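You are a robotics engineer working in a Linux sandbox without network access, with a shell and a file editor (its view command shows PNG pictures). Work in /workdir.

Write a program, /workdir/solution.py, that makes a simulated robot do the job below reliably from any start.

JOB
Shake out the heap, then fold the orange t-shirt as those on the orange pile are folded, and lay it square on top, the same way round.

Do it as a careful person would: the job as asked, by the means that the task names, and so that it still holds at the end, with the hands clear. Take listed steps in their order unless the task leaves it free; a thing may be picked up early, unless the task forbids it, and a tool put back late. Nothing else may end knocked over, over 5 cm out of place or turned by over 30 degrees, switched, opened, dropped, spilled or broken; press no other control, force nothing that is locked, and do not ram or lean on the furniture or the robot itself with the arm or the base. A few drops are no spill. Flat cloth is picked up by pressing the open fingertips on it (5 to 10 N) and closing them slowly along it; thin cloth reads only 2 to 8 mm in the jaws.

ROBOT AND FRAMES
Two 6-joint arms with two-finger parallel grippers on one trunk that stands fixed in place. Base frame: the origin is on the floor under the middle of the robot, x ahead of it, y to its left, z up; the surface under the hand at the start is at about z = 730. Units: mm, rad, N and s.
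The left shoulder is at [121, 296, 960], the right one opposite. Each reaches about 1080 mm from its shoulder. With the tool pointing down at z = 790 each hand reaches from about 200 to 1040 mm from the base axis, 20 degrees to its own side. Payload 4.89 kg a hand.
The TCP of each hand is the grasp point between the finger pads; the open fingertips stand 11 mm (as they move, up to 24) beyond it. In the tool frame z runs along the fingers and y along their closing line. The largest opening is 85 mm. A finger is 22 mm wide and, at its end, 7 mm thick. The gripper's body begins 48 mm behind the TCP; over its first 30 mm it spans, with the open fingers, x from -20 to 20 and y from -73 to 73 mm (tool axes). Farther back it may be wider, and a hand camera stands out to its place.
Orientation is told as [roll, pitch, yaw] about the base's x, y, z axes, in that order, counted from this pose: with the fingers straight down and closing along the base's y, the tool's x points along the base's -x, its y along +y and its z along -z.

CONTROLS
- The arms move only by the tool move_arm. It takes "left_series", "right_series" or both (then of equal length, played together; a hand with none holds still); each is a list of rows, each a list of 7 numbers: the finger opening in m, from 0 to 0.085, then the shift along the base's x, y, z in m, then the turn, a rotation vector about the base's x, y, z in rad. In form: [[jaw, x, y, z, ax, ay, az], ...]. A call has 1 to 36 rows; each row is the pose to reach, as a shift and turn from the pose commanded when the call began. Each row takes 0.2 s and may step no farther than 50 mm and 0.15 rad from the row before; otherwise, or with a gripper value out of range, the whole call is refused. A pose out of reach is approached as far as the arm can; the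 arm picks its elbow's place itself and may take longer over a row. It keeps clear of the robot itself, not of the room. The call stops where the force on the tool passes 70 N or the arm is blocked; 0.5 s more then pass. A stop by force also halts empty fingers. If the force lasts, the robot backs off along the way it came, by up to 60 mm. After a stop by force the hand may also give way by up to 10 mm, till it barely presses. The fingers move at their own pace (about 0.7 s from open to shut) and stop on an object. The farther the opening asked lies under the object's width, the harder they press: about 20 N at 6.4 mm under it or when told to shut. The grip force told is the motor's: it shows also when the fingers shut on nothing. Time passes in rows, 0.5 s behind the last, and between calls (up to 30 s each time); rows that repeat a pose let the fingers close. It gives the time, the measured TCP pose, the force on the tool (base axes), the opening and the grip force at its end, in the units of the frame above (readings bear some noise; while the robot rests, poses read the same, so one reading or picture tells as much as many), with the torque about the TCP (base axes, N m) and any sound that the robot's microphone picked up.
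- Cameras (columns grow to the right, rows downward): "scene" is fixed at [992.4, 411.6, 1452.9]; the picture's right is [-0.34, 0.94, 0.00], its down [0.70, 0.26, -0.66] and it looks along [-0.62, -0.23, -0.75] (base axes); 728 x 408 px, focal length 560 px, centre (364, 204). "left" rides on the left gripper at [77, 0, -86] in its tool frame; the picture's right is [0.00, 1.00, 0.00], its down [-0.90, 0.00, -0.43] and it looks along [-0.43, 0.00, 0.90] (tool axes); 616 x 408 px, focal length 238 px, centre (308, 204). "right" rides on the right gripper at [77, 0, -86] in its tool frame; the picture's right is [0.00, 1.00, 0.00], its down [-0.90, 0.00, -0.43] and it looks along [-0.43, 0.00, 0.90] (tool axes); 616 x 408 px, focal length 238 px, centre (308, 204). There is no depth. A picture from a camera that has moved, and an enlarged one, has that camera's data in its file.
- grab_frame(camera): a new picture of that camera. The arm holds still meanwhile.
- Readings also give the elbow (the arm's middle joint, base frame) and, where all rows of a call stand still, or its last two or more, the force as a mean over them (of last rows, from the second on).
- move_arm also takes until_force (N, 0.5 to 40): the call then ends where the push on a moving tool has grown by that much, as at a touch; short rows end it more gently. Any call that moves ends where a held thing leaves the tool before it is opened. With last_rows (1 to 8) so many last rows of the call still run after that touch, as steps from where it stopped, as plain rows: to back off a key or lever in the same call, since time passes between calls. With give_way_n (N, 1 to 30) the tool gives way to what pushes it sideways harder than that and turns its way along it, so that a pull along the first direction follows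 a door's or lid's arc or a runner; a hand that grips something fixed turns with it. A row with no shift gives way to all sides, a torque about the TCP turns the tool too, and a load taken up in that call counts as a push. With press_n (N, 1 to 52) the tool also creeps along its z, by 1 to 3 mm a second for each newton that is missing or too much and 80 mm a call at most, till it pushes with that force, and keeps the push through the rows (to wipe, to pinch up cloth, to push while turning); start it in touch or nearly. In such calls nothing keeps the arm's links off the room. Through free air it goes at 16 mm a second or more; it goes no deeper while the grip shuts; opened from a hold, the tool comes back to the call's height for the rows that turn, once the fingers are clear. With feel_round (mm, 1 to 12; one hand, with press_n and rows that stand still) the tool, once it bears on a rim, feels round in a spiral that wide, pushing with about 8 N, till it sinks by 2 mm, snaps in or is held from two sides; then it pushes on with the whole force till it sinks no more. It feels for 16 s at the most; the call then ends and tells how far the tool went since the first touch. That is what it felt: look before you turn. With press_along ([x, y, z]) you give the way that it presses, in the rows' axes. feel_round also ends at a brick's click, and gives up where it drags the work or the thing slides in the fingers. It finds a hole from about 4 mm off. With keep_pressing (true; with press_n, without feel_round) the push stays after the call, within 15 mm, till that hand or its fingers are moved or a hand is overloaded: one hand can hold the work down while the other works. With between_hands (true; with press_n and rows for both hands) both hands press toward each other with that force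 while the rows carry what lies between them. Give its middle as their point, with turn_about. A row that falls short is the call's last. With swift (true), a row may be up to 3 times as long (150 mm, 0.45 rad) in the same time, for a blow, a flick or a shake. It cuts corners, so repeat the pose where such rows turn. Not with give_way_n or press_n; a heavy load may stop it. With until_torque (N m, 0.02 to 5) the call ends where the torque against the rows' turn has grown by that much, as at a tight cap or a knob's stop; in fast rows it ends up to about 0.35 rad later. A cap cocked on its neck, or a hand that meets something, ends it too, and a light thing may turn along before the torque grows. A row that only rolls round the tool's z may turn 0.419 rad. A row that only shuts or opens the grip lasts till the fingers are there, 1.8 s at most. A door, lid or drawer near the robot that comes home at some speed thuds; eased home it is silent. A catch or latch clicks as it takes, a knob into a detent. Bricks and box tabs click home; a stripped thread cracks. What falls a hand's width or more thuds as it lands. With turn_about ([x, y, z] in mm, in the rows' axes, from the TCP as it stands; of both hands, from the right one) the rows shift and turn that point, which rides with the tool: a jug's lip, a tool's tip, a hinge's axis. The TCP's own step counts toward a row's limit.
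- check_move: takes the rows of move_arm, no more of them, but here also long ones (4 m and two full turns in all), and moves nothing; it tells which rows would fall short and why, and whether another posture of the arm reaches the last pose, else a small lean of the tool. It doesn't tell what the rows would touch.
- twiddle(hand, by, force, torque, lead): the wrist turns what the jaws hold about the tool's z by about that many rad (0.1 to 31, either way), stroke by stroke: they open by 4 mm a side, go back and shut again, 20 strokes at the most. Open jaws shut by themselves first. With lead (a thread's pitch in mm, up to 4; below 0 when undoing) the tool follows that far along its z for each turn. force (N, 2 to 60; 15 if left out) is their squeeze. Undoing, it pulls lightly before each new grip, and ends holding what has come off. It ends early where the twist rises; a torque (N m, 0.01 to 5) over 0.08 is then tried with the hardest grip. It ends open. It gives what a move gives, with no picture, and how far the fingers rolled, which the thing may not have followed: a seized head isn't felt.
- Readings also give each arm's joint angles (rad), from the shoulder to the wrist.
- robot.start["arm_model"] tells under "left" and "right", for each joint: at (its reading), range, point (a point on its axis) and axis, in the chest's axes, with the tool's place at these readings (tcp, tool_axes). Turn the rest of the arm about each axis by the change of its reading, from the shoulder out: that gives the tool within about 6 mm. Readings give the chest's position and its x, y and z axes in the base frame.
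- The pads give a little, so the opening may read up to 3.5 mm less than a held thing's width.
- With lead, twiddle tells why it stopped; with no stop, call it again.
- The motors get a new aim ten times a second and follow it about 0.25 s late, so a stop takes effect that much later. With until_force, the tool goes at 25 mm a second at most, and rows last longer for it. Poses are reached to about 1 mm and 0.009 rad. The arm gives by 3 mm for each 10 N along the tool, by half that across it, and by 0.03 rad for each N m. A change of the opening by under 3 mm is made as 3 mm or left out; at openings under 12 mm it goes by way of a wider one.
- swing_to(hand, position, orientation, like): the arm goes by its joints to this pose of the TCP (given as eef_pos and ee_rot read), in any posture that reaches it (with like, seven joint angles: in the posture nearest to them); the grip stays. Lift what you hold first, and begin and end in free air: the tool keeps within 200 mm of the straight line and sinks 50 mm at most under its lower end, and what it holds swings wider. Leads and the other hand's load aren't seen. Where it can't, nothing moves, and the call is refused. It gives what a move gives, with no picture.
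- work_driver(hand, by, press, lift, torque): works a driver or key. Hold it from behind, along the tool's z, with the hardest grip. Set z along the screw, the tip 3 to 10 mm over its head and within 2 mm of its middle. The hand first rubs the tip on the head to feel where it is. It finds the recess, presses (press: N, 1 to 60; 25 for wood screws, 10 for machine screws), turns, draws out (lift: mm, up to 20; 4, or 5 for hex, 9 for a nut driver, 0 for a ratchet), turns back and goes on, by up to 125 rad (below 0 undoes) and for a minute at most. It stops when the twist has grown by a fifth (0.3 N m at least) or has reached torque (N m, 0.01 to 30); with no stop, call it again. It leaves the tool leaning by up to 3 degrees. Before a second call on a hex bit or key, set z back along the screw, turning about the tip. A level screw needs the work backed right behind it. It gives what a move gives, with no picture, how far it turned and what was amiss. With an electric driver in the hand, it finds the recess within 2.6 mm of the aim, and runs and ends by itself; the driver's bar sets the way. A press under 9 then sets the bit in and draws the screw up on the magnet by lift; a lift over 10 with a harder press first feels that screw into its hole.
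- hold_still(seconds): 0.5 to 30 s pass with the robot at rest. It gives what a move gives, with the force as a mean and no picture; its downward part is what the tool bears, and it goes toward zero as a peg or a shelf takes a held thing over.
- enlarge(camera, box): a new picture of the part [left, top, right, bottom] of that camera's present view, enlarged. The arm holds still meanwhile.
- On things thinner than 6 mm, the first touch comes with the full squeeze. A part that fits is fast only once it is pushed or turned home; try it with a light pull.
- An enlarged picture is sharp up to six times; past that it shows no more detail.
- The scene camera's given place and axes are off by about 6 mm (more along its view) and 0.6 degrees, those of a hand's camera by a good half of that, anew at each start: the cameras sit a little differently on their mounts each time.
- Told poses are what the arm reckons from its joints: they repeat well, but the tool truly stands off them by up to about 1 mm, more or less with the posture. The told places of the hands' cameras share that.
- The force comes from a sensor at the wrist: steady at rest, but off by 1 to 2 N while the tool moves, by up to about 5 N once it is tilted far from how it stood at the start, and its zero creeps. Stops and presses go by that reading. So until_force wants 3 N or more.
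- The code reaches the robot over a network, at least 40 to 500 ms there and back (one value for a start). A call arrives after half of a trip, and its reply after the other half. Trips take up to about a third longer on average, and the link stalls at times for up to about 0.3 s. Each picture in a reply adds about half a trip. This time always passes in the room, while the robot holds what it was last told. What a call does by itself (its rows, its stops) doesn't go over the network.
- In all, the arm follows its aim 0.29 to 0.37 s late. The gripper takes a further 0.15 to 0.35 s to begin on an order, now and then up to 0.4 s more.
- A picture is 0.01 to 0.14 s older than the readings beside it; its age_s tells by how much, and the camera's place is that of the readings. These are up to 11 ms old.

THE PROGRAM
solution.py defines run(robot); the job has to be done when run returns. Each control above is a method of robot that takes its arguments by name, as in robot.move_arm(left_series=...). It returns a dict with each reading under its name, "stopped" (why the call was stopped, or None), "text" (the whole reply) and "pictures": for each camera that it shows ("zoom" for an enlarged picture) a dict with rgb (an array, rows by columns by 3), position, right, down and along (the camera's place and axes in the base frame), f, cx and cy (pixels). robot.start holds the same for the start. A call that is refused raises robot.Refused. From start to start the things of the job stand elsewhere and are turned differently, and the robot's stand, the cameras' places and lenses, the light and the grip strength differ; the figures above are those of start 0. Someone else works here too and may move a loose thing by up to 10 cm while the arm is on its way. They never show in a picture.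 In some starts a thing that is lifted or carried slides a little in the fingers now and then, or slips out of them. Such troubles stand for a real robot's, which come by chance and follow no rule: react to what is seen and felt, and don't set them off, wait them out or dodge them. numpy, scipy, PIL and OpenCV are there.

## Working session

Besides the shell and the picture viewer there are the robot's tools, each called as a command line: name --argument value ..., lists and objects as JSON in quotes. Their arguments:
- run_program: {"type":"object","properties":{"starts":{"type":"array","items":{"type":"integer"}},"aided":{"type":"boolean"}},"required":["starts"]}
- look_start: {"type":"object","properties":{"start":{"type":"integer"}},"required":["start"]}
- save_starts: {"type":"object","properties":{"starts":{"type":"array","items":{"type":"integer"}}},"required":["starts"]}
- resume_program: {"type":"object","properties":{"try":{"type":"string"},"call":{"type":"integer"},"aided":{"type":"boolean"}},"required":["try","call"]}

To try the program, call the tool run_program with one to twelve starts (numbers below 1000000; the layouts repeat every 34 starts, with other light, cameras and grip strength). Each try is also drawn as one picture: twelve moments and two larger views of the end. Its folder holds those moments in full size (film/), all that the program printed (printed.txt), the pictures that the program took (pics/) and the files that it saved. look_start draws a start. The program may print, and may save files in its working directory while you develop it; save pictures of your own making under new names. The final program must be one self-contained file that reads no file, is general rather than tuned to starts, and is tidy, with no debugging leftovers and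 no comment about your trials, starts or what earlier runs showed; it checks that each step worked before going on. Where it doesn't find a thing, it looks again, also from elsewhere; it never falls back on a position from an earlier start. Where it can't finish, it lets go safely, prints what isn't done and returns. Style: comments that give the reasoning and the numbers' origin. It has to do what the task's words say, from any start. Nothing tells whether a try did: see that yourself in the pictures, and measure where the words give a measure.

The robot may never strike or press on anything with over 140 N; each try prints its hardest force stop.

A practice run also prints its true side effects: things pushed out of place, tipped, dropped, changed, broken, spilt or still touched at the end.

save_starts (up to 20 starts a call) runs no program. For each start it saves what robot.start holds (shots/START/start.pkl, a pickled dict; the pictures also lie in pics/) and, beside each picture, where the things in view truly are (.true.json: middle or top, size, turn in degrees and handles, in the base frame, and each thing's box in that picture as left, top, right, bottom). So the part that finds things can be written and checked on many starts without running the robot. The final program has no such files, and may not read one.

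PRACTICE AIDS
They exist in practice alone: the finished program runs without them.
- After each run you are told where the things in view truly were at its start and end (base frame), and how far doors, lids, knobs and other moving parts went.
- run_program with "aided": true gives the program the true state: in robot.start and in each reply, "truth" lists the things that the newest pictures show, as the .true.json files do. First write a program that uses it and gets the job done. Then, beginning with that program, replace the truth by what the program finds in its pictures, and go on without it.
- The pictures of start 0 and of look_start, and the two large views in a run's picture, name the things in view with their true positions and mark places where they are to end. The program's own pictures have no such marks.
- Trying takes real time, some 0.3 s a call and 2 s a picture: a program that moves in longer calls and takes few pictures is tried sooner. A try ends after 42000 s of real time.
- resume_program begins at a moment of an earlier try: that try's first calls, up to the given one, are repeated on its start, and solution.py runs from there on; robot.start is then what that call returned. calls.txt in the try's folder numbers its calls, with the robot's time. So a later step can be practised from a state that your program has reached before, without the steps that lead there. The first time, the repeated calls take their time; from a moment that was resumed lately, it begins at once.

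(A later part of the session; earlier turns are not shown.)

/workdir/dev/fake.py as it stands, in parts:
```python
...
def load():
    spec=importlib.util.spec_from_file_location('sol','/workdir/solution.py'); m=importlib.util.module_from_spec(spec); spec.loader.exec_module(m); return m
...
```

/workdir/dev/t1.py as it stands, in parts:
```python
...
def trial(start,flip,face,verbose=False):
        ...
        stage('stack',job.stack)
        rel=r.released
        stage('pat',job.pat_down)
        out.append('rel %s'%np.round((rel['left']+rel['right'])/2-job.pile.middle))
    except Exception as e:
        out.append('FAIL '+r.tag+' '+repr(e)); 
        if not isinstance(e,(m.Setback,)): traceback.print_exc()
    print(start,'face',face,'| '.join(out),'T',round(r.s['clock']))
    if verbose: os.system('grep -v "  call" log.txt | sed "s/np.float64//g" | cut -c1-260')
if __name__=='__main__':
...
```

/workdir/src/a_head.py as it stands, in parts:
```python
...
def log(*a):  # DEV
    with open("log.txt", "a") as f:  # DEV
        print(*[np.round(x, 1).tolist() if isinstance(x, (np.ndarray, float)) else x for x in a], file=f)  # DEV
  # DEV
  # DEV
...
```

View /workdir/view/a.png

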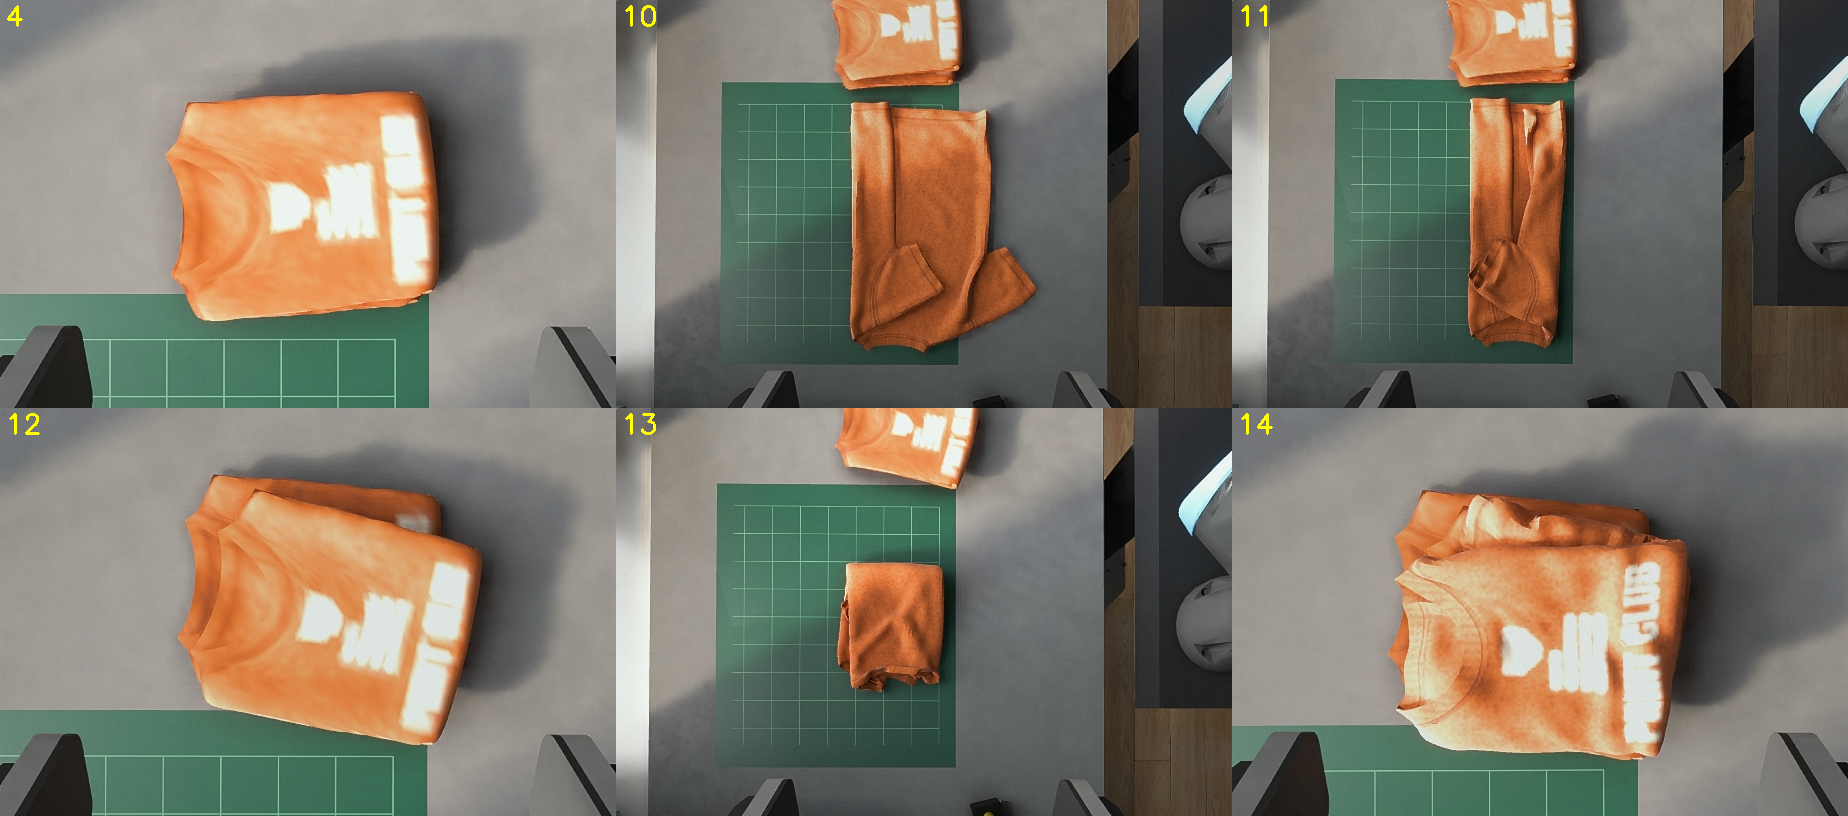

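```bash
cd /workdir; grep -v -E "  call|^picture" runs/026_start293/log.txt | sed 's/np.float64//g' | cut -c1-200 | head -170
```

```text
camera error [-0.3, 2.2] 85.4
pile? [566.5, 39.9] [1.0, -0.1] 223.7 187.7 91.0 [515.3, 39.6] 4516
pile? [564.9, 33.7] [1.0, -0.1] 219.6 179.6 91.5 [513.6, 38.3] 4500
survey 219.0 -155.0 Pile(middle=array([564.92626953,  33.67075729]), axis=array([ 0.99846035, -0.05547006]), length=(219.55341491277915), width=(179.61500529014185), height=(40.40004799998394), print_
look: area 25424.0 print 0 wall 649.4
ONE [676.3, 311.9]
look: area 66476.0 print 0 wall 649.4
TWO [724.0, 536.0] [406.0, 222.0]
taut 472.2
look: area 99944.0 print 0 wall 649.4
TWO [638.0, 274.0] [306.0, 596.0]
taut 461.9
look: area 107648.0 print 196 wall 649.4
hem [610.0, 166.0] [644.0, 458.0] collar [304.3, 285.4] misfit 6.9 length 323.8 False off 0.0 False
HEM False
look: area 129468.0 print 5172 wall 649.4
hem [788.0, 188.0] [742.0, 480.0] collar [342.9, 308.4] misfit 1.4 length 422.9 True off 3.6 True
CREASE {'left': array([383.19115604, 231.68784266]), 'right': array([749.91655319, 248.80744899])} {'left': ((0.14840734641020648), (-1.1102230246251565e-16), -0.0), 'right': ((0.15625013587798442), (
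look: area 108044.0 print 0 wall 649.4
side: length 444.5 crease -6.8 2.9 out hem 75.5 out sleeve 160.1
SIDE {'right': array([445.00551471, 171.02782286]), 'left': array([363.0218029 , 450.08290114])} {'right': array([566.40107061, 171.69925435]), 'left': array([645.29298744, 451.64412603])}
look: area 69640.0 print 0 wall 649.4
side: length 440.0 crease -4.9 1.5 out hem -0.4 out sleeve -0.3
HALF 443.0 170.7 0.9 room 21.9 {'left': array([653.53194118, 165.94765913]), 'right': array([521.04618794, 159.9894954 ])} {'left': ((0.011904200035491641), (-0.20000000000000007), (0.0472763454852462
ROUND the fingers shut on nothing
look: area 55068.0 print 0 wall 649.4
TWO [694.0, 576.0] [372.0, 238.0]
taut 510.0
look: area 94492.0 print 1076 wall 649.4
TWO [676.0, 128.0] [328.0, 614.0]
SETBACK the shirt slipped out of the fingers
look: area 60416.0 print 0 wall 649.4
TWO [726.0, 528.0] [328.0, 190.0]
taut 529.2
look: area 88828.0 print 748 wall 649.4
TWO [674.0, 128.0] [338.0, 598.0]
SETBACK the fingers shut on nothing
look: area 53608.0 print 0 wall 649.4
TWO [728.0, 540.0] [418.0, 142.0]
taut 500.0
look: area 77100.0 print 0 wall 649.4
TWO [570.0, 434.0] [334.0, 92.0]
taut 438.0
look: area 105692.0 print 0 wall 649.4
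hem [626.0, 192.0] [648.0, 508.0] collar [315.9, 431.6] misfit 7.0 length 331.3 False off 0.0 False
HEM False
look: area 141964.0 print 0 wall 649.4
ONE [724.8, 487.0]
look: area 61976.0 print 40 wall 649.4
TWO [728.0, 538.0] [418.0, 140.0]
taut 527.8
look: area 89408.0 print 920 wall 649.4
TWO [610.0, 478.0] [328.0, 114.0]
taut 463.1
look: area 105816.0 print 0 wall 649.4
hem [614.0, 200.0] [638.0, 514.0] collar [311.1, 446.8] misfit 7.2 length 327.4 False off 0.0 False
HEM False
look: area 137132.0 print 0 wall 649.4
hem [728.0, 166.0] [736.0, 468.0] collar [304.6, 330.8] misfit 2.3 length 427.6 False off 0.0 True
HEM True
look: area 136272.0 print 5588 wall 649.4
hem [342.0, 498.0] [368.0, 200.0] collar [780.4, 375.6] misfit 1.7 length 426.2 True off 1.8 True
CREASE {'left': array([759.40854723, 291.27761284]), 'right': array([379.64455026, 269.03191294])} {'left': ((0.10000000000000009), (-1.1102230246251565e-16), -0.0), 'right': ((0.0870279419114448), (-
look: area 107816.0 print 0 wall 649.4
side: length 440.3 crease -8.3 1.5 out hem 71.7 out sleeve 154.4
SIDE {'right': array([673.01908707, 175.02666373]), 'left': array([750.99253189, 480.05709376])} {'right': array([555.72912193, 175.47355731]), 'left': array([480.08233701, 481.08930506])}
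look: area 71740.0 print 196 wall 649.4
side: length 473.5 crease -1.8 1.0 out hem 41.6 out sleeve 0.9
SIDE {'right': array([656.96766636, 138.65506135])} {'right': array([599.78748475, 136.42819868])}
ROUND the fingers shut on nothing
look: area 72220.0 print 432 wall 649.4
ONE [473.9, 586.2]
look: area 61092.0 print 1360 wall 649.4
ONE [318.9, 290.5]
look: area 42232.0 print 580 wall 649.4
TWO [716.0, 542.0] [344.0, 252.0]
taut 474.1
look: area 90268.0 print 12 wall 649.4
TWO [684.0, 128.0] [314.0, 604.0]
SETBACK the fingers shut on nothing
look: area 55044.0 print 2196 wall 649.4
TWO [732.0, 528.0] [336.0, 242.0]
taut 496.6
look: area 88996.0 print 652 wall 649.4
TWO [682.0, 128.0] [314.0, 602.0]
SETBACK the fingers shut on nothing
look: area 65892.0 print 748 wall 649.4
TWO [738.0, 538.0] [310.0, 292.0]
taut 478.2
look: area 84732.0 print 628 wall 649.4
TWO [566.0, 416.0] [292.0, 120.0]
taut 416.0
look: area 81992.0 print 0 wall 649.4
hem [594.0, 460.0] [328.0, 562.0] collar [394.3, 161.9] misfit 23.0 length 355.4 False off 0.0 False
HEM False
look: area 112580.0 print 2388 wall 649.4
hem [728.0, 192.0] [734.0, 470.0] collar [323.6, 299.6] misfit 3.6 length 408.6 True off 20.2 False
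SLEEVE [418.7, 426.0] 82.5
ONE [418.7, 426.0]
look: area 58884.0 print 1328 wall 649.4
TWO [716.0, 580.0] [472.0, 170.0]
taut 510.2
look: area 95560.0 print 0 wall 649.4
TWO [604.0, 216.0] [316.0, 602.0]
taut 489.4
look: area 106588.0 print 0 wall 649.4
hem [620.0, 162.0] [644.0, 472.0] collar [310.6, 286.6] misfit 6.8 length 322.8 False off 0.0 False
HEM False
SETBACK the fingers shut on nothing
look: area 70364.0 print 1380 wall 649.4
TWO [716.0, 552.0] [376.0, 182.0]
taut 514.6
look: area 87000.0 print 0 wall 649.4
TWO [596.0, 484.0] [332.0, 94.0]
taut 468.6
look: area 105928.0 print 296 wall 649.4
hem [628.0, 206.0] [626.0, 518.0] collar [304.7, 411.3] misfit 7.1 length 326.0 False off 0.0 False
HEM False
look: area 139948.0 print 5508 wall 649.4
hem [730.0, 168.0] [742.0, 476.0] collar [302.7, 336.0] misfit 1.5 length 433.6 True off 1.0 True
CREASE {'left': array([326.80930257, 253.14737044]), 'right': array([708.18645453, 241.21407517])} {'left': ((-0.04159265358979347), (-1.1102230246251565e-16), -0.0), 'right': ((-0.038941343097039116)
look: area 111628.0 print 808 wall 649.4
side: length 468.1 crease -7.7 1.3 out hem 72.6 out sleeve 160.3
SIDE {'right': array([446.99368972, 167.00882803]), 'left': array([361.00502835, 456.01891572])} {'right': array([558.35613394, 167.14928517]), 'left': array([643.61548844, 456.37536134])}
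look: area 72948.0 print 352 wall 649.4
side: length 467.7 crease -19.7 0.8 out hem 8.8 out sleeve -1.8
ROUND the first fold is not straight
look: area 72736.0 print 372 wall 649.4
ONE [628.4, 586.1]
look: area 53440.0 print 0 wall 649.4
ONE [419.0, 218.7]
look: area 54424.0 print 0 wall 649.4
ONE [385.9, 278.1]
look: area 58584.0 print 0 wall 649.4
ONE [434.2, 255.9]
look: area 58300.0 print 0 wall 649.4
TWO [748.0, 528.0] [408.0, 222.0]
taut 466.9
look: area 86792.0 print 3968 wall 649.4
TWO [602.0, 408.0] [312.0, 106.0]
taut 424.6
look: area 97016.0 print 0 wall 649.4
hem [606.0, 174.0] [628.0, 488.0] collar [303.8, 397.2] misfit 6.5 length 320.1 False off 0.0 False
HEM False
look: area 141612.0 print 264 wall 649.4
ONE [721.1, 482.8]
look: area 57532.0 print 0 wall 649.4
TWO [726.0, 536.0] [378.0, 170.0]
taut 494.1
look: area 83104.0 print 0 wall 649.4
TWO [590.0, 434.0] [302.0, 94.0]
taut 432.0
look: area 99300.0 print 0 wall 649.4
hem [594.0, 206.0] [610.0, 526.0] collar [290.6, 398.1] misfit 6.6 length 313.1 False off 0.0 False
HEM False
look: area 139364.0 print 0 wall 649.4
hem [732.0, 168.0] [728.0, 478.0] collar [303.3, 323.4] misfit 1.3 length 426.7 False off 0.0 True
HEM True
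look: area 137888.0 print 5628 wall 649.4
hem [340.0, 506.0] [364.0, 198.0] collar [775.6, 365.2] misfit 1.4 length 423.8 True off 7.9 True
CREASE {'left': array([751.18110629, 282.05582543]), 'right': array([369.65214355, 271.32000347])} {'left': ((0.04999999999999982), (-1.1102230246251565e-16), -0.0), 'right': ((0.07776493960273223), (
look: area 111124.0 print 0 wall 649.4
side: length 470.9 crease -2.7 0.9 out hem 72.4 out sleeve 160.4
SIDE {'right': array([643.02112951, 139.0628025 ]), 'left': array([756.97262891, 470.10445121])} {'right': array([583.30216653, 139.47905131]), 'left': array([473.97631989, 472.07697171])}
   SHORT right [643.0, 139.1, 740.0] [642.9, 140.2, 749.5] .059, 1.574, -0.962]; right_elbow: [346.0, -216.0, 1199.0]; left joints allow a turn about the tool's z of: [4.363, -1.745]; right joints all
   SHORT right [643.0, 139.1, 740.0] [643.2, 139.7, 748.3] nger_force: 3.7; right_joint angles: [0.597, 0.974, 0.0, 1.087, 2.063, 1.569, -0.969]; right_elbow: [347.1, -216.0, 1199.0]; right joints all
   SHORT right [583.3, 139.5, 742.0] [589.3, 140.4, 751.3]  2.175, 1.574, -0.925]; right_elbow: [318.0, -219.1, 1231.1]; left joints allow a turn about the tool's z of: [4.014, -1.92]; right joints al
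ROUND the shirt slipped out of the fingers
SETBACK Traceback (most recent call last):
  File "solution.py", line 1168, in run
```

```bash
cd /workdir; python3 - <<'E'
import pickle,cv2,numpy as np,glob
d='runs/026_start293'
tiles=[]
for n in range(1,60):
    p=pickle.load(open(f'{d}/p{n:02d}.pkl','rb'))
    f=[(t['centre'],t['yaw']) for t in p['truth'] if t['name'].startswith('folded')]
    if f: print(n,f)
    if n in (4,9,10,11,12,13,14,15,18,25,26,27):
        im=p['rgb'].copy(); cv2.putText(im,str(n),(5,25),0,0.9,(255,255,0),2); tiles.append(cv2.resize(im,(616,408)))
cv2.imwrite('view/a.png',np.vstack([np.hstack(tiles[k:k+3]) for k in range(0,12,3)])[...,::-1])
E
awk '/^picture 11 /,/^picture 16 /' runs/026_start293/log.txt | sed 's/np.float64//g' | cut -c1-260
```

```text
4 [([567.0, 33.0, 761.0], -94.0), ([577.0, 32.0, 740.0], -96.0)]
picture 11 [([[600.0, 150.0, 742.0], [568.0, 162.0, 749.0], [643.0, 470.0, 762.0], [516.0, 486.0, 749.0]], [580.0, 576.0, 732.0], 0.46, 762.0)]
look: area 69640.0 print 0 wall 649.4
side: length 440.0 crease -4.9 1.5 out hem -0.4 out sleeve -0.3
HALF 443.0 170.7 0.9 room 21.9 {'left': array([653.53194118, 165.94765913]), 'right': array([521.04618794, 159.9894954 ])} {'left': ((0.011904200035491641), (-0.20000000000000007), (0.04727634548524621)), 'right': ((0.011904200035491641), (0.19999999999999984)
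  call 58 t=144.0 dt=2.9 real 14  l [654.0, 165.0, 746.0] o=40.4 r [520.0, 159.0, 746.0] o=38.4
  call 59 t=147.3 dt=3.3 real 90  l [652.0, 165.0, 738.0] o=2.0 r [522.0, 159.0, 735.0] o=0.0 [0.5, 0.1, 5.6] [-1.7, -0.6, 6.9]
  call 60 t=149.3 dt=2.0 real 74  r [519.0, 159.0, 751.0] o=50.4
  call 61 t=151.9 dt=2.6 real 88  r [520.0, 160.0, 746.0] o=0.0 [-0.4, -0.2, 0.3]
  call 62 t=153.8 dt=1.9 real 63  r [519.0, 159.0, 749.0] o=60.8
  call 63 t=156.4 dt=2.6 real 98  r [520.0, 158.0, 753.0] o=0.0 [0.5, -3.2, 7.4]
ROUND the fingers shut on nothing
  call 64 t=160.2 dt=3.8 real 144  l [652.0, 165.0, 838.0] o=2.0 r [519.0, 160.0, 837.0] o=40.0
  call 65 t=162.3 dt=2.1 real 94  r [347.0, -318.0, 976.0] o=40.0
  call 66 t=169.1 dt=6.8 real 223  l [719.0, 530.0, 741.0] o=2.0
  call 67 t=171.2 dt=2.1 real 65  l [719.0, 529.0, 797.0] o=30.0
  call 68 t=174.3 dt=3.1 real 8  l [548.0, 537.0, 1235.0] o=85.2 r [348.0, -318.0, 977.0] o=40.0
picture 12 [([[694.0, 576.0, 743.0], [621.0, 390.0, 732.0], [381.0, 235.0, 736.0], [474.0, 333.0, 731.0]], [514.0, 229.0, 732.0], 0.38, 774.0)]
look: area 55068.0 print 0 wall 649.4
TWO [694.0, 576.0] [372.0, 238.0]
  call 70 t=177.1 dt=2.8 real 21  l [691.0, 566.0, 738.0] o=40.0 r [377.0, 246.0, 737.0] o=40.0
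  call 71 t=179.5 dt=2.4 real 104  l [692.0, 566.0, 732.0] o=2.8 r [380.0, 247.0, 735.0] o=2.4 [1.5, -2.1, 7.0] [1.2, 1.6, 7.6]
  call 72 t=182.6 dt=3.1 real 118  l [639.0, 570.0, 1112.0] o=2.8 r [638.0, 138.0, 1111.0] o=2.4
  call 73 t=187.5 dt=4.9 real 144 stopped in row 11 (right hand): the force on the tool changed by as much as was asked; the r [638.0, 44.0, 1111.0] o=2.4 [0.0, 4.0, -0.3]
taut 510.0
  call 74 t=190.3 dt=2.8 real 89  l [719.0, 608.0, 1102.0] o=2.8 r [721.0, 98.0, 1106.0] o=2.4
  call 75 t=193.3 dt=3.0 real 97  l [344.0, 609.0, 741.0] o=2.8 r [345.0, 98.0, 744.0] o=2.4
  call 76 t=195.7 dt=2.4 real 90  l [294.0, 608.0, 794.0] o=29.6 r [295.0, 98.0, 799.0] o=30.4
  call 77 t=197.6 dt=1.9 real 7  l [548.0, 537.0, 1235.0] o=85.2 r [350.0, -320.0, 980.0] o=40.4
picture 13 [([[330.0, 612.0, 748.0], [514.0, 398.0, 742.0], [343.0, 102.0, 735.0], [620.0, 445.0, 736.0]], [510.0, 207.0, 732.0], 0.62, 757.0)]
look: area 94492.0 print 1076 wall 649.4
TWO [676.0, 128.0] [328.0, 614.0]
  call 79 t=200.6 dt=3.0 real 33  l [334.0, 606.0, 737.0] o=40.0 r [667.0, 160.0, 740.0] o=40.4
  call 80 t=202.9 dt=2.3 real 99  l [334.0, 606.0, 733.0] o=2.0 r [667.0, 160.0, 730.0] o=0.0 [0.6, 0.3, 5.9] [-1.9, -0.6, 6.3]
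  call 81 t=204.8 dt=1.9 real 85  r [667.0, 160.0, 737.0] o=50.0
  call 82 t=211.3 dt=6.5 real 284  r [667.0, 161.0, 731.0] o=2.0 [-2.2, 0.0, 8.7]
  call 83 t=214.3 dt=3.0 real 139  l [640.0, 624.0, 1113.0] o=1.6 r [640.0, 84.0, 1112.0] o=0.0
SETBACK the shirt slipped out of the fingers
  call 84 t=216.4 dt=2.1 real 48  l [640.0, 624.0, 1112.0] o=1.6 r [640.0, 84.0, 1111.0] o=40.0
  call 85 t=219.2 dt=2.8 real 63  r [351.0, -320.0, 977.0] o=40.0
  call 86 t=226.2 dt=7.0 real 133  l [720.0, 529.0, 741.0] o=1.6
  call 87 t=228.1 dt=1.9 real 24  l [719.0, 529.0, 797.0] o=29.6
  call 88 t=231.4 dt=3.3 real 6  l [549.0, 537.0, 1235.0] o=84.8 r [350.0, -320.0, 977.0] o=40.0
picture 14 [([[726.0, 531.0, 741.0], [575.0, 370.0, 731.0], [342.0, 178.0, 738.0], [450.0, 299.0, 742.0]], [469.0, 214.0, 732.0], 0.42, 771.0)]
look: area 60416.0 print 0 wall 649.4
TWO [726.0, 528.0] [328.0, 190.0]
  call 90 t=234.7 dt=3.3 real 12  l [719.0, 521.0, 738.0] o=40.0 r [336.0, 194.0, 736.0] o=40.0
  call 91 t=237.1 dt=2.4 real 42  l [718.0, 520.0, 732.0] o=2.4 r [338.0, 196.0, 733.0] o=2.4 [-0.5, -0.3, 7.9] [1.6, 1.2, 8.3]
  call 92 t=240.0 dt=2.9 real 56  l [641.0, 597.0, 1112.0] o=2.4 r [639.0, 110.0, 1111.0] o=2.4
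  call 93 t=243.4 dt=3.4 real 59 stopped in row 8 (right hand): the force on the tool changed by as much as was asked; the  r [639.0, 52.0, 1112.0] o=2.4 [0.1, 4.1, 0.0]
taut 529.2
  call 94 t=246.1 dt=2.7 real 48  l [720.0, 608.0, 1103.0] o=2.4 r [720.0, 79.0, 1106.0] o=2.4
  call 95 t=249.1 dt=3.0 real 59  l [345.0, 608.0, 741.0] o=2.4 r [345.0, 80.0, 742.0] o=2.4
  call 96 t=251.2 dt=2.1 real 34  l [295.0, 608.0, 795.0] o=30.4 r [295.0, 80.0, 798.0] o=30.4
  call 97 t=253.5 dt=2.3 real 6  l [549.0, 536.0, 1235.0] o=85.2 r [349.0, -320.0, 980.0] o=40.4
picture 15 [([[345.0, 602.0, 738.0], [521.0, 371.0, 748.0], [342.0, 68.0, 738.0], [597.0, 427.0, 735.0]], [489.0, 189.0, 732.0], 0.58, 757.0)]
look: area 88828.0 print 748 wall 649.4
TWO [674.0, 128.0] [338.0, 598.0]
  call 99 t=256.4 dt=2.9 real 9  l [340.0, 587.0, 738.0] o=40.4 r [665.0, 161.0, 739.0] o=40.4
  call 100 t=258.7 dt=2.3 real 39  l [340.0, 587.0, 733.0] o=2.4 r [665.0, 161.0, 730.0] o=0.0 [0.6, 0.2, 5.6] [-0.5, 2.3, 4.5]
  call 101 t=260.8 dt=2.1 real 43  r [665.0, 161.0, 737.0] o=50.4
  call 102 t=263.5 dt=2.7 real 51  r [666.0, 160.0, 730.0] o=0.0 [2.2, -1.2, 5.9]
  call 103 t=265.6 dt=2.1 real 40  r [663.0, 162.0, 737.0] o=60.4
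  call 104 t=267.9 dt=2.3 real 40  r [664.0, 162.0, 730.0] o=0.0 [-1.1, -0.2, 8.9]
SETBACK the fingers shut on nothing
  call 105 t=271.0 dt=3.1 real 54  l [339.0, 586.0, 838.0] o=2.4 r [663.0, 162.0, 837.0] o=40.0
  call 106 t=273.1 dt=2.1 real 34  r [349.0, -319.0, 975.0] o=40.0
  call 107 t=280.0 dt=6.9 real 114  l [719.0, 529.0, 742.0] o=2.4
  call 108 t=282.1 dt=2.1 real 65  l [720.0, 529.0, 797.0] o=30.4
  call 109 t=284.6 dt=2.5 real 8  l [548.0, 537.0, 1236.0] o=85.2 r [350.0, -319.0, 976.0] o=40.0
picture 16 [([[735.0, 534.0, 740.0], [593.0, 416.0, 732.0], [397.0, 195.0, 734.0], [479.0, 289.0, 743.0]], [372.0, 307.0, 739.0], 0.38, 763.0)]
```

View /workdir/view/a.png

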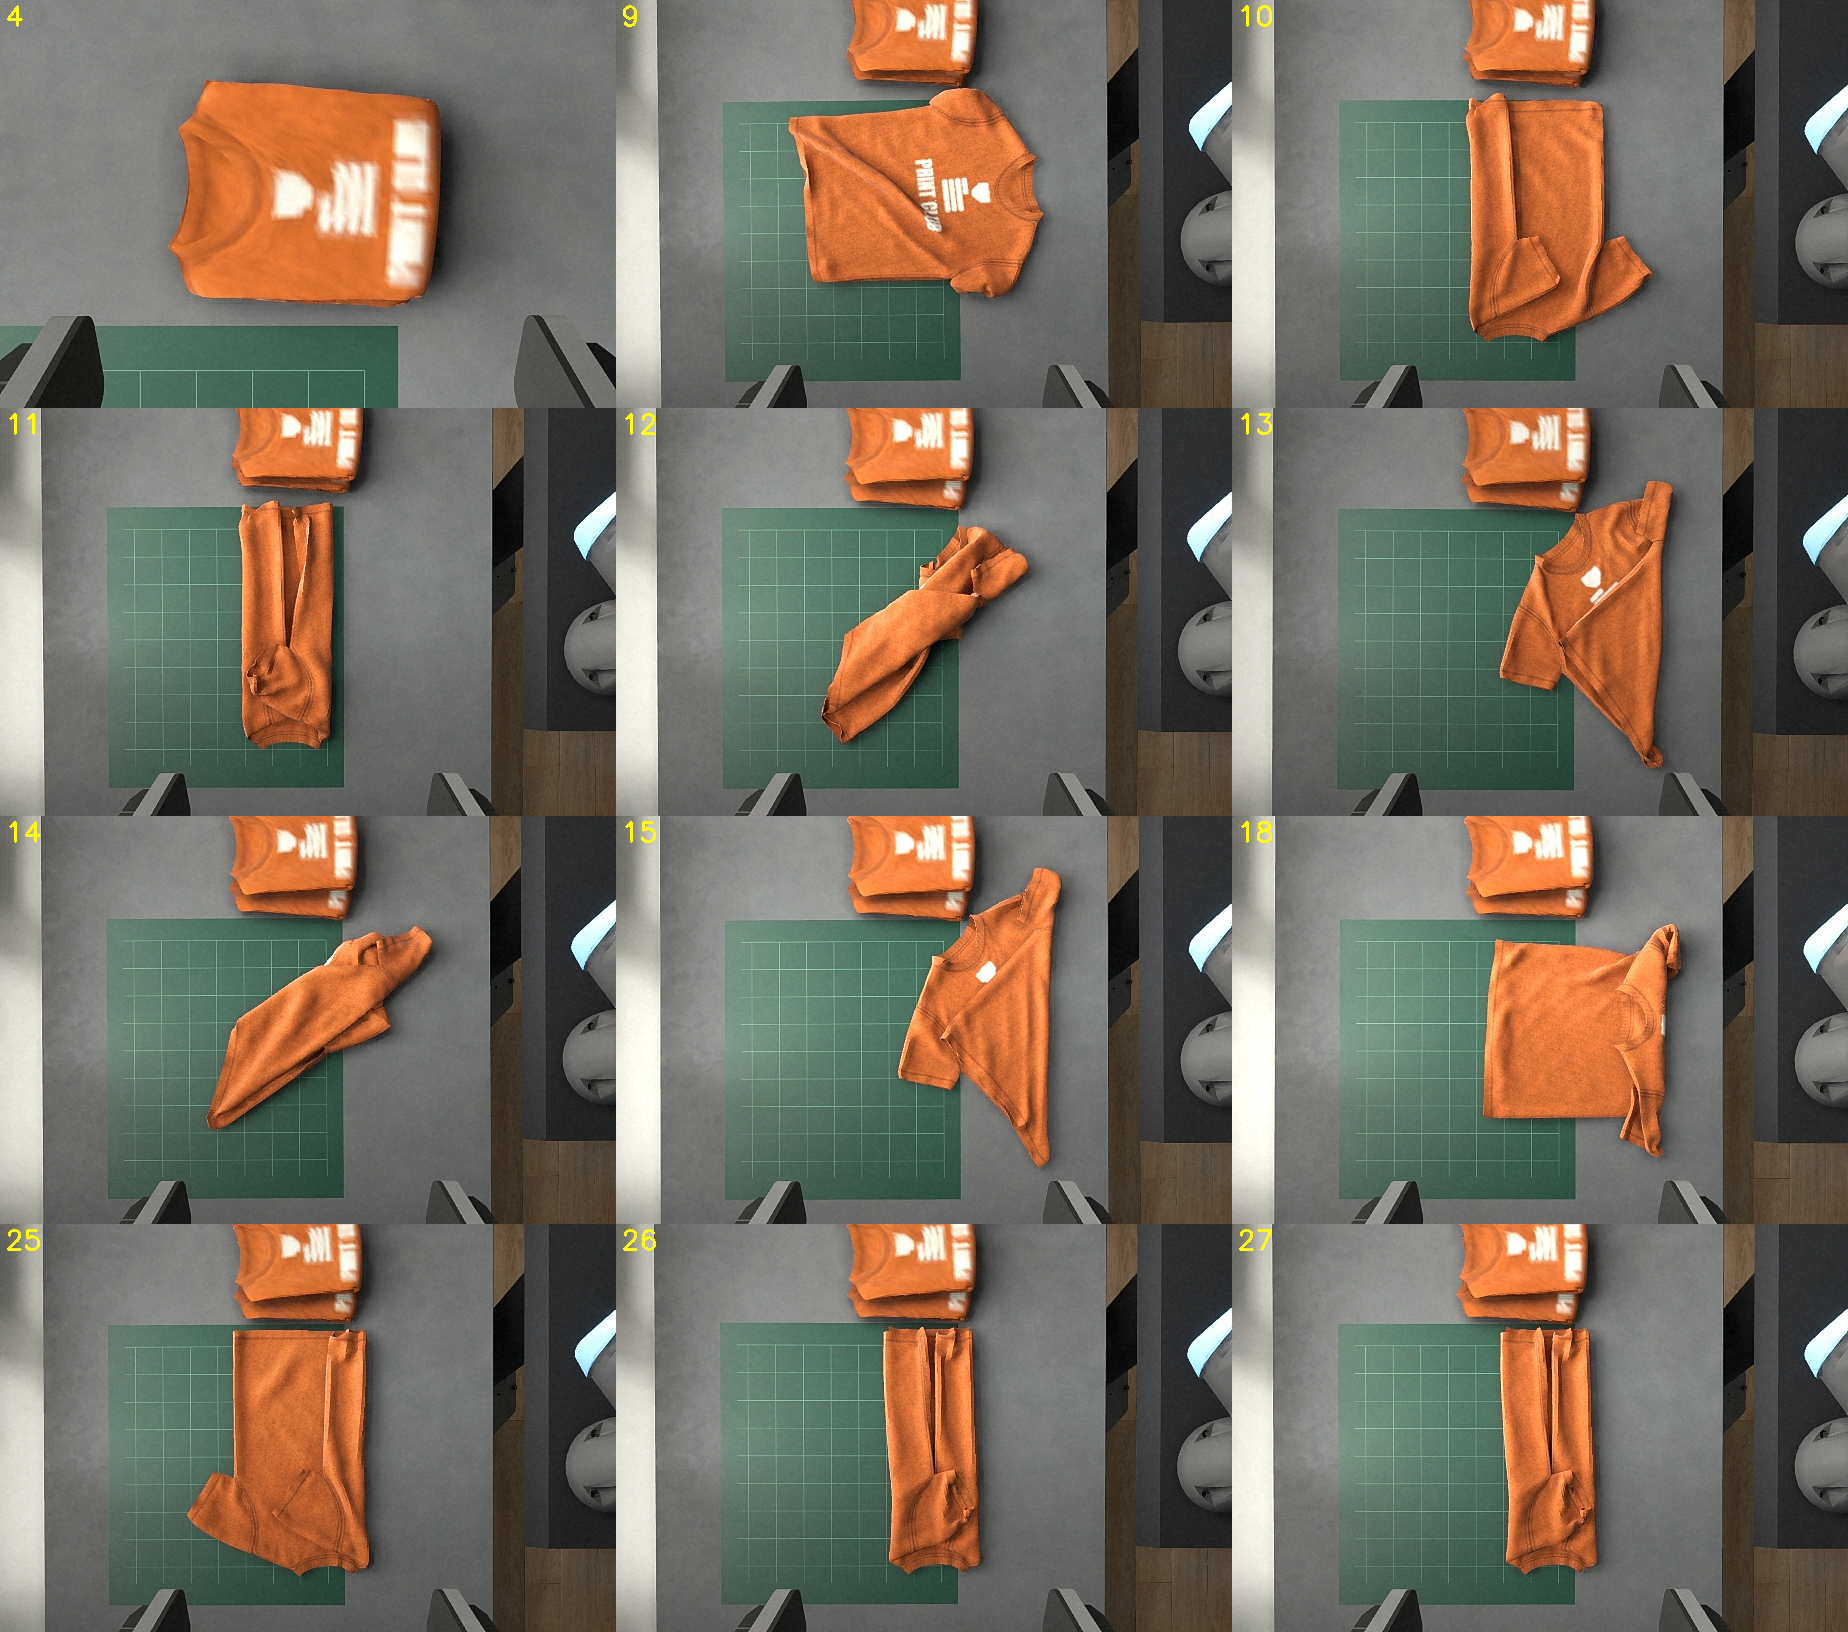

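```bash
cd /workdir; python3 - <<'E'
import glob,re,json,numpy as np,math
rows=[]
for f in sorted(glob.glob('runs/0[12]*_start*/log.txt')):
    L=open(f).read().replace('np.float64','').split('\n'); wall=None
    for i,l in enumerate(L):
        if l.startswith('survey'): edge=float(l.split()[-1])
        m=re.match(r'look:.* wall ([\d.]+)',l)
        if m: wall=float(m.group(1))
        if l.startswith('CREASE'): way='+' if float(re.search(r"'left': array\(\[ *([\d.]+)",l).group(1))<550 else '-'
        m=re.match(r'HALF .* room ([\d.]+)',l)
        if m:
            calls=[]
            for k in L[i+1:i+9]:
                if not k.startswith('  call'): break
                calls.append(k)
            z=re.findall(r'\[[-\d.]+, [-\d.]+, ([\d.]+)\] o=([\d.]+)',' '.join(calls[:2]))
            sc=re.findall(r'\(([-\d.e]+)\)\)',l)
            rows.append((float(m.group(1)),f[5:17],way,round(wall-edge) if wall else None,round(float(sc[0]),2) if sc else None,len(calls),z))
for r in sorted(rows): print(r)
for s in range(34):
    T={}
    for f in glob.glob(f'shots/{s}/pics/*.true.json'):
        for t in json.load(open(f))['things']: T[t['name']+str(t['centre'][2])]=t
    def corners(t):
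        a=math.radians(t['yaw']); u=np.array([math.cos(a),math.sin(a)]); v=np.array([-u[1],u[0]])
        return np.array([np.array(t['centre'][:2])+i*u*t['size'][0]/2+j*v*t['size'][1]/2 for i in(1,-1) for j in (1,-1)])
    P=[corners(t) for t in T.values() if t['name'].startswith('folded')]
    if not P: print(s,'nopile'); continue
    e=[p[:,1].max() for p in P]
    O=[]
    for t in T.values():
        if 'shirt' in t['name'] or 'size' not in t: continue
        c=corners(t); k=c[:,1].argmin()
        if c[k,1]>max(e) and t['centre'][2]>730: O.append((round(c[k,1]-max(e)),t['name'],round(c[:,0].min()),round(c[:,0].max())))
    print(s,'edge',np.round(e).tolist(),sorted(O)[:3])
E
```

```text
(17.8, '026_start290', '+', 520, 0.0, 6, [('754.0', '41.4'), ('744.0', '40.3'), ('751.0', '0.0'), ('735.0', '1.5')])
(20.0, '022_start255', '+', 520, 0.0, 2, [('745.0', '40.4'), ('744.0', '40.4'), ('735.0', '2.4'), ('735.0', '2.4')])
(21.9, '026_start293', '+', 520, 0.05, 6, [('746.0', '40.4'), ('746.0', '38.4'), ('738.0', '2.0'), ('735.0', '0.0')])
(22.0, '026_start274', '+', 518, 0.05, 2, [('747.0', '40.1'), ('745.0', '40.8'), ('735.0', '1.9'), ('734.0', '2.4')])
(22.5, '020_start219', '+', 520, 0.06, 2, [('746.0', '40.0'), ('744.0', '40.3'), ('735.0', '1.9'), ('734.0', '2.2')])
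(23.0, '022_start242', '+', 464, 0.08, 2, [('746.0', '40.5'), ('743.0', '40.5'), ('735.0', '2.4'), ('734.0', '3.2')])
(23.1, '026_start290', '+', 520, 0.08, 2, [('746.0', '40.0'), ('745.0', '39.6'), ('733.0', '2.2'), ('736.0', '1.5')])
(25.5, '022_start239', '+', 506, 0.14, 2, [('746.0', '39.9'), ('745.0', '40.3'), ('737.0', '1.7'), ('733.0', '1.7')])
(25.7, '020_start211', '+', 520, 0.15, 2, [('745.0', '40.4'), ('745.0', '40.0'), ('735.0', '3.6'), ('734.0', '3.6')])
(26.0, '020_start237', '+', 496, 0.15, 2, [('747.0', '40.3'), ('745.0', '40.3'), ('734.0', '2.5'), ('735.0', '2.5')])
(26.6, '026_start290', '+', 520, 0.16, 2, [('745.0', '40.0'), ('746.0', '40.0'), ('734.0', '3.0'), ('735.0', '1.5')])
(27.5, '020_start206', '+', 518, 0.18, 2, [('747.0', '40.0'), ('744.0', '40.5'), ('736.0', '1.6'), ('735.0', '2.7')])
(27.5, '026_start290', '-', 520, 0.18, 2, [('744.0', '40.7'), ('744.0', '40.0'), ('735.0', '3.0'), ('734.0', '3.0')])
(28.4, '022_start271', '+', 520, 0.2, 2, [('746.0', '40.0'), ('745.0', '40.0'), ('737.0', '2.0'), ('735.0', '2.5')])
(28.8, '026_start296', '+', 520, 0.2, 2, [('747.0', '40.0'), ('743.0', '40.0'), ('738.0', '3.6'), ('735.0', '2.8')])
(29.2, '020_start214', '+', 520, 0.2, 2, [('745.0', '40.3'), ('745.0', '40.0'), ('735.0', '2.3'), ('734.0', '1.7')])
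(29.7, '020_start212', '+', 520, 0.2, 2, [('746.0', '40.1'), ('745.0', '40.3'), ('736.0', '2.4'), ('735.0', '1.7')])
(29.8, '026_start288', '+', 503, 0.2, 2, [('746.0', '40.4'), ('745.0', '40.8'), ('737.0', '2.4'), ('734.0', '3.6')])
(30.9, '020_start207', '+', 509, 0.2, 2, [('746.0', '40.4'), ('745.0', '40.4'), ('736.0', '2.8'), ('736.0', '2.0')])
(31.0, '022_start250', '+', 457, 0.2, 2, [('746.0', '39.9'), ('744.0', '41.2'), ('735.0', '2.0'), ('734.0', '2.0')])
(31.6, '020_start204', '+', 520, 0.2, 2, [('747.0', '40.3'), ('745.0', '40.3'), ('736.0', '2.8'), ('735.0', '2.8')])
(32.3, '022_start263', '+', 520, 0.2, 6, [('745.0', '40.5'), ('744.0', '40.7'), ('733.0', '0.0'), ('734.0', '1.5')])
(33.5, '020_start218', '+', 504, 0.2, 2, [('745.0', '39.5'), ('745.0', '40.9'), ('736.0', '2.5'), ('736.0', '1.7')])
(33.6, '020_start209', '-', 520, 0.2, 2, [('744.0', '40.3'), ('744.0', '40.7'), ('735.0', '2.2'), ('735.0', '2.9')])
(35.1, '022_start244', '+', 487, 0.2, 2, [('746.0', '40.3'), ('744.0', '39.9'), ('738.0', '2.7'), ('736.0', '2.7')])
(35.5, '020_start209', '+', 520, 0.2, 2, [('745.0', '40.0'), ('744.0', '39.6'), ('736.0', '2.9'), ('736.0', '2.2')])
(35.7, '022_start257', '+', 520, 0.2, 2, [('746.0', '40.5'), ('744.0', '40.5'), ('736.0', '3.1'), ('737.0', '1.7')])
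(36.9, '020_start213', '+', 520, 0.2, 2, [('747.0', '40.0'), ('744.0', '40.3'), ('737.0', '2.1'), ('735.0', '2.3')])
(37.3, '022_start258', '+', 520, 0.2, 2, [('745.0', '40.1'), ('745.0', '40.1'), ('735.0', '2.4'), ('737.0', '2.4')])
(37.4, '020_start220', '+', 520, 0.2, 2, [('746.0', '40.3'), ('744.0', '40.0'), ('736.0', '2.9'), ('734.0', '2.9')])
(38.9, '020_start207', '+', 509, 0.2, 2, [('745.0', '40.0'), ('745.0', '39.6'), ('736.0', '3.2'), ('736.0', '2.0')])
0 edge [99.0, 98.0] [(558, 'caddy', 382, 438), (572, 'round brush', 401, 417), (617, 'rod oil bottle', 395, 423)]
1 edge [181.0, 183.0] [(562, 'caddy', 359, 491), (583, 'round brush', 381, 403), (621, 'rod oil bottle', 395, 431)]
2 edge [182.0, 184.0] [(521, 'round brush', 466, 484), (564, 'rod oil bottle', 450, 482), (613, 'sheet cleaner bottle', 437, 475)]
3 edge [96.0, 102.0] [(653, 'tray', 580, 800), (656, 'caddy', 437, 529), (673, 'round brush', 458, 476)]
4 edge [186.0, 191.0] [(447, 'caddy', 415, 485), (463, 'round brush', 434, 452), (506, 'rod oil bottle', 432, 462)]
5 edge [145.0, 150.0] [(516, 'caddy', 465, 541), (533, 'round brush', 484, 502), (576, 'rod oil bottle', 485, 515)]
6 edge [60.0, 62.0] [(477, 'caddy', 396, 462), (492, 'round brush', 414, 432), (536, 'rod oil bottle', 412, 440)]
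7 edge [90.0, 93.0] [(531, 'caddy', 390, 482), (549, 'round brush', 443, 461), (591, 'rod oil bottle', 426, 458)]
8 edge [119.0, 123.0] [(525, 'caddy', 367, 479), (543, 'round brush', 390, 410), (584, 'rod oil bottle', 398, 432)]
9 edge [97.0, 104.0] [(650, 'caddy', 375, 455), (667, 'round brush', 394, 412), (710, 'rod oil bottle', 395, 425)]
10 edge [140.0, 143.0] [(592, 'caddy', 342, 438), (609, 'round brush', 362, 382), (652, 'rod oil bottle', 368, 400)]
11 edge [142.0, 147.0] [(572, 'caddy', 562, 654), (589, 'round brush', 582, 600), (631, 'rod oil bottle', 586, 618)]
12 edge [122.0, 127.0] [(438, 'caddy', 393, 455), (453, 'round brush', 412, 428), (497, 'rod oil bottle', 408, 436)]
13 edge [170.0, 170.0] [(532, 'caddy', 482, 540), (546, 'round brush', 506, 522), (591, 'rod oil bottle', 498, 526)]
14 edge [115.0, 116.0] [(567, 'caddy', 414, 554), (588, 'round brush', 509, 531), (624, 'rod oil bottle', 479, 515)]
15 edge [155.0, 160.0] []
16 edge [111.0, 117.0] [(549, 'caddy', 427, 545), (569, 'round brush', 450, 470), (609, 'rod oil bottle', 460, 494)]
17 edge [189.0, 194.0] [(602, 'round brush', 498, 520)]
18 edge [173.0, 173.0] [(539, 'caddy', 363, 461), (557, 'round brush', 420, 440), (599, 'rod oil bottle', 402, 434)]
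19 edge [188.0, 195.0] [(617, 'round brush', 506, 526)]
20 edge [148.0, 152.0] [(561, 'round brush', 492, 510), (606, 'rod oil bottle', 491, 521)]
21 edge [135.0, 138.0] [(626, 'round brush', 506, 526)]
22 edge [163.0, 168.0] [(566, 'caddy', 324, 482), (588, 'round brush', 347, 369), (621, 'rod oil bottle', 368, 406)]
23 edge [126.0, 127.0] [(669, 'caddy', 444, 576), (690, 'round brush', 466, 488), (728, 'rod oil bottle', 480, 516)]
24 edge [101.0, 104.0] [(632, 'caddy', 396, 530), (653, 'round brush', 486, 508), (690, 'rod oil bottle', 457, 493)]
25 edge [37.0, 40.0] [(627, 'caddy', 459, 609), (648, 'round brush', 565, 587), (683, 'rod oil bottle', 530, 568)]
26 edge [128.0, 136.0] [(553, 'caddy', 408, 536), (573, 'round brush', 430, 452), (611, 'rod oil bottle', 443, 479)]
27 edge [120.0, 122.0] [(572, 'caddy', 350, 416), (588, 'round brush', 369, 387), (631, 'rod oil bottle', 367, 395)]
28 edge [202.0, 207.0] [(536, 'caddy', 423, 509), (553, 'round brush', 443, 461), (597, 'rod oil bottle', 445, 477)]
29 edge [132.0, 135.0] [(599, 'caddy', 352, 510), (622, 'round brush', 375, 397), (655, 'rod oil bottle', 396, 434)]
30 edge [136.0, 145.0] [(560, 'caddy', 318, 482), (581, 'round brush', 342, 364), (612, 'rod oil bottle', 364, 402)]
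31 edge [160.0, 164.0] [(525, 'caddy', 441, 523), (542, 'round brush', 461, 479), (586, 'rod oil bottle', 462, 492)]
32 edge [33.0, 37.0] [(618, 'tray', 580, 800), (627, 'caddy', 491, 563), (642, 'round brush', 509, 527)]
33 edge [115.0, 123.0] [(476, 'caddy', 372, 520), (497, 'round brush', 475, 497), (532, 'rod oil bottle', 442, 480)]
```

```bash
cd /workdir; for s in 275 277 279 281 282 285 287 274 288 296; do echo -n "$s: "; grep -E "^(ONE|TWO|HEM|SLEEVE|FORCED|SETBACK|ROUND|FINAL|PACK|CREASE)" runs/026_start$s/log.txt | sed -E 's/^(ONE|TWO|CREASE).*/\1/; s/^SLEEVE (None|\[).*/SLEEVE\1/' | tr '\n' ';'; echo; done; python3 - <<'E'
import pickle,cv2,numpy as np,glob,re
rows=[]
for s in (275,277,279,281,282,285,287):
    d=f'runs/026_start{s}'; L=open(d+'/log.txt').read(); n0=int(re.findall(r'picture (\d+)',L[:L.index('FORCED roll')])[-1])
    t=[]
    for n in range(n0+1,n0+10):
        try: im=pickle.load(open(f'{d}/p{n:02d}.pkl','rb'))['rgb'][20:400,110:490].copy()
        except FileNotFoundError: im=np.zeros((380,380,3),np.uint8)
        cv2.putText(im,f'{s} {n}',(5,30),0,1,(255,255,0),2); t.append(cv2.resize(im,(210,210),interpolation=cv2.INTER_AREA))
    rows.append(np.hstack(t))
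cv2.imwrite('view/a.png',np.vstack(rows)[...,::-1])
E
```

```text
275: ONE;TWO;FORCED roll;HEM False;ONE;TWO;TWO;HEM False;HEM True;
277: ONE;TWO;TWO;FORCED roll;SETBACK stopped in row 3 (left hand): the held thing left the tool; the commanded pose is now the measured one;TWO;TWO;HEM False;
279: ONE;ONE;TWO;TWO;FORCED roll;HEM False;ONE;TWO;TWO;HEM False;HEM True;
281: ONE;TWO;FORCED roll;HEM False;ONE;TWO;TWO;TWO;HEM False;TWO;HEM False;HEM True;
282: ONE;TWO;TWO;FORCED roll;HEM False;ONE;TWO;TWO;HEM False;HEM True;
285: ONE;TWO;TWO;FORCED roll;HEM False;ONE;TWO;TWO;HEM False;HEM True;
287: ONE;TWO;TWO;FORCED roll;HEM False;ONE;TWO;TWO;HEM False;TWO;
274: ONE;ONE;TWO;TWO;HEM False;CREASE;PACK 223.9 173.0 0.9;FINAL overhang far, left, near, right [-3.0, -3.0, 4.3, -0.3] print shift [2.5, 3.2] bulge 3.3 5816;ROUND FORCED stack;ONE;ONE;ONE;TWO;TWO;HEM False;
288: ONE;TWO;TWO;HEM False;CREASE;PACK 216.3 166.2 0.9;FINAL overhang far, left, near, right [5.2, 1.2, 4.8, 5.1] print shift [23.3, 3.3] bulge 5.6 7708;ROUND FORCED stack;ONE;ONE;TWO;TWO;HEM False;
296: ONE;TWO;TWO;HEM False;CREASE;PACK 223.5 181.3 0.9;FINAL overhang far, left, near, right [14.6, 12.0, -4.2, 2.5] print shift [22.7, 10.5] bulge 7.4 6408;ROUND FORCED stack;ONE;ONE;TWO;TWO;HEM False;
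```

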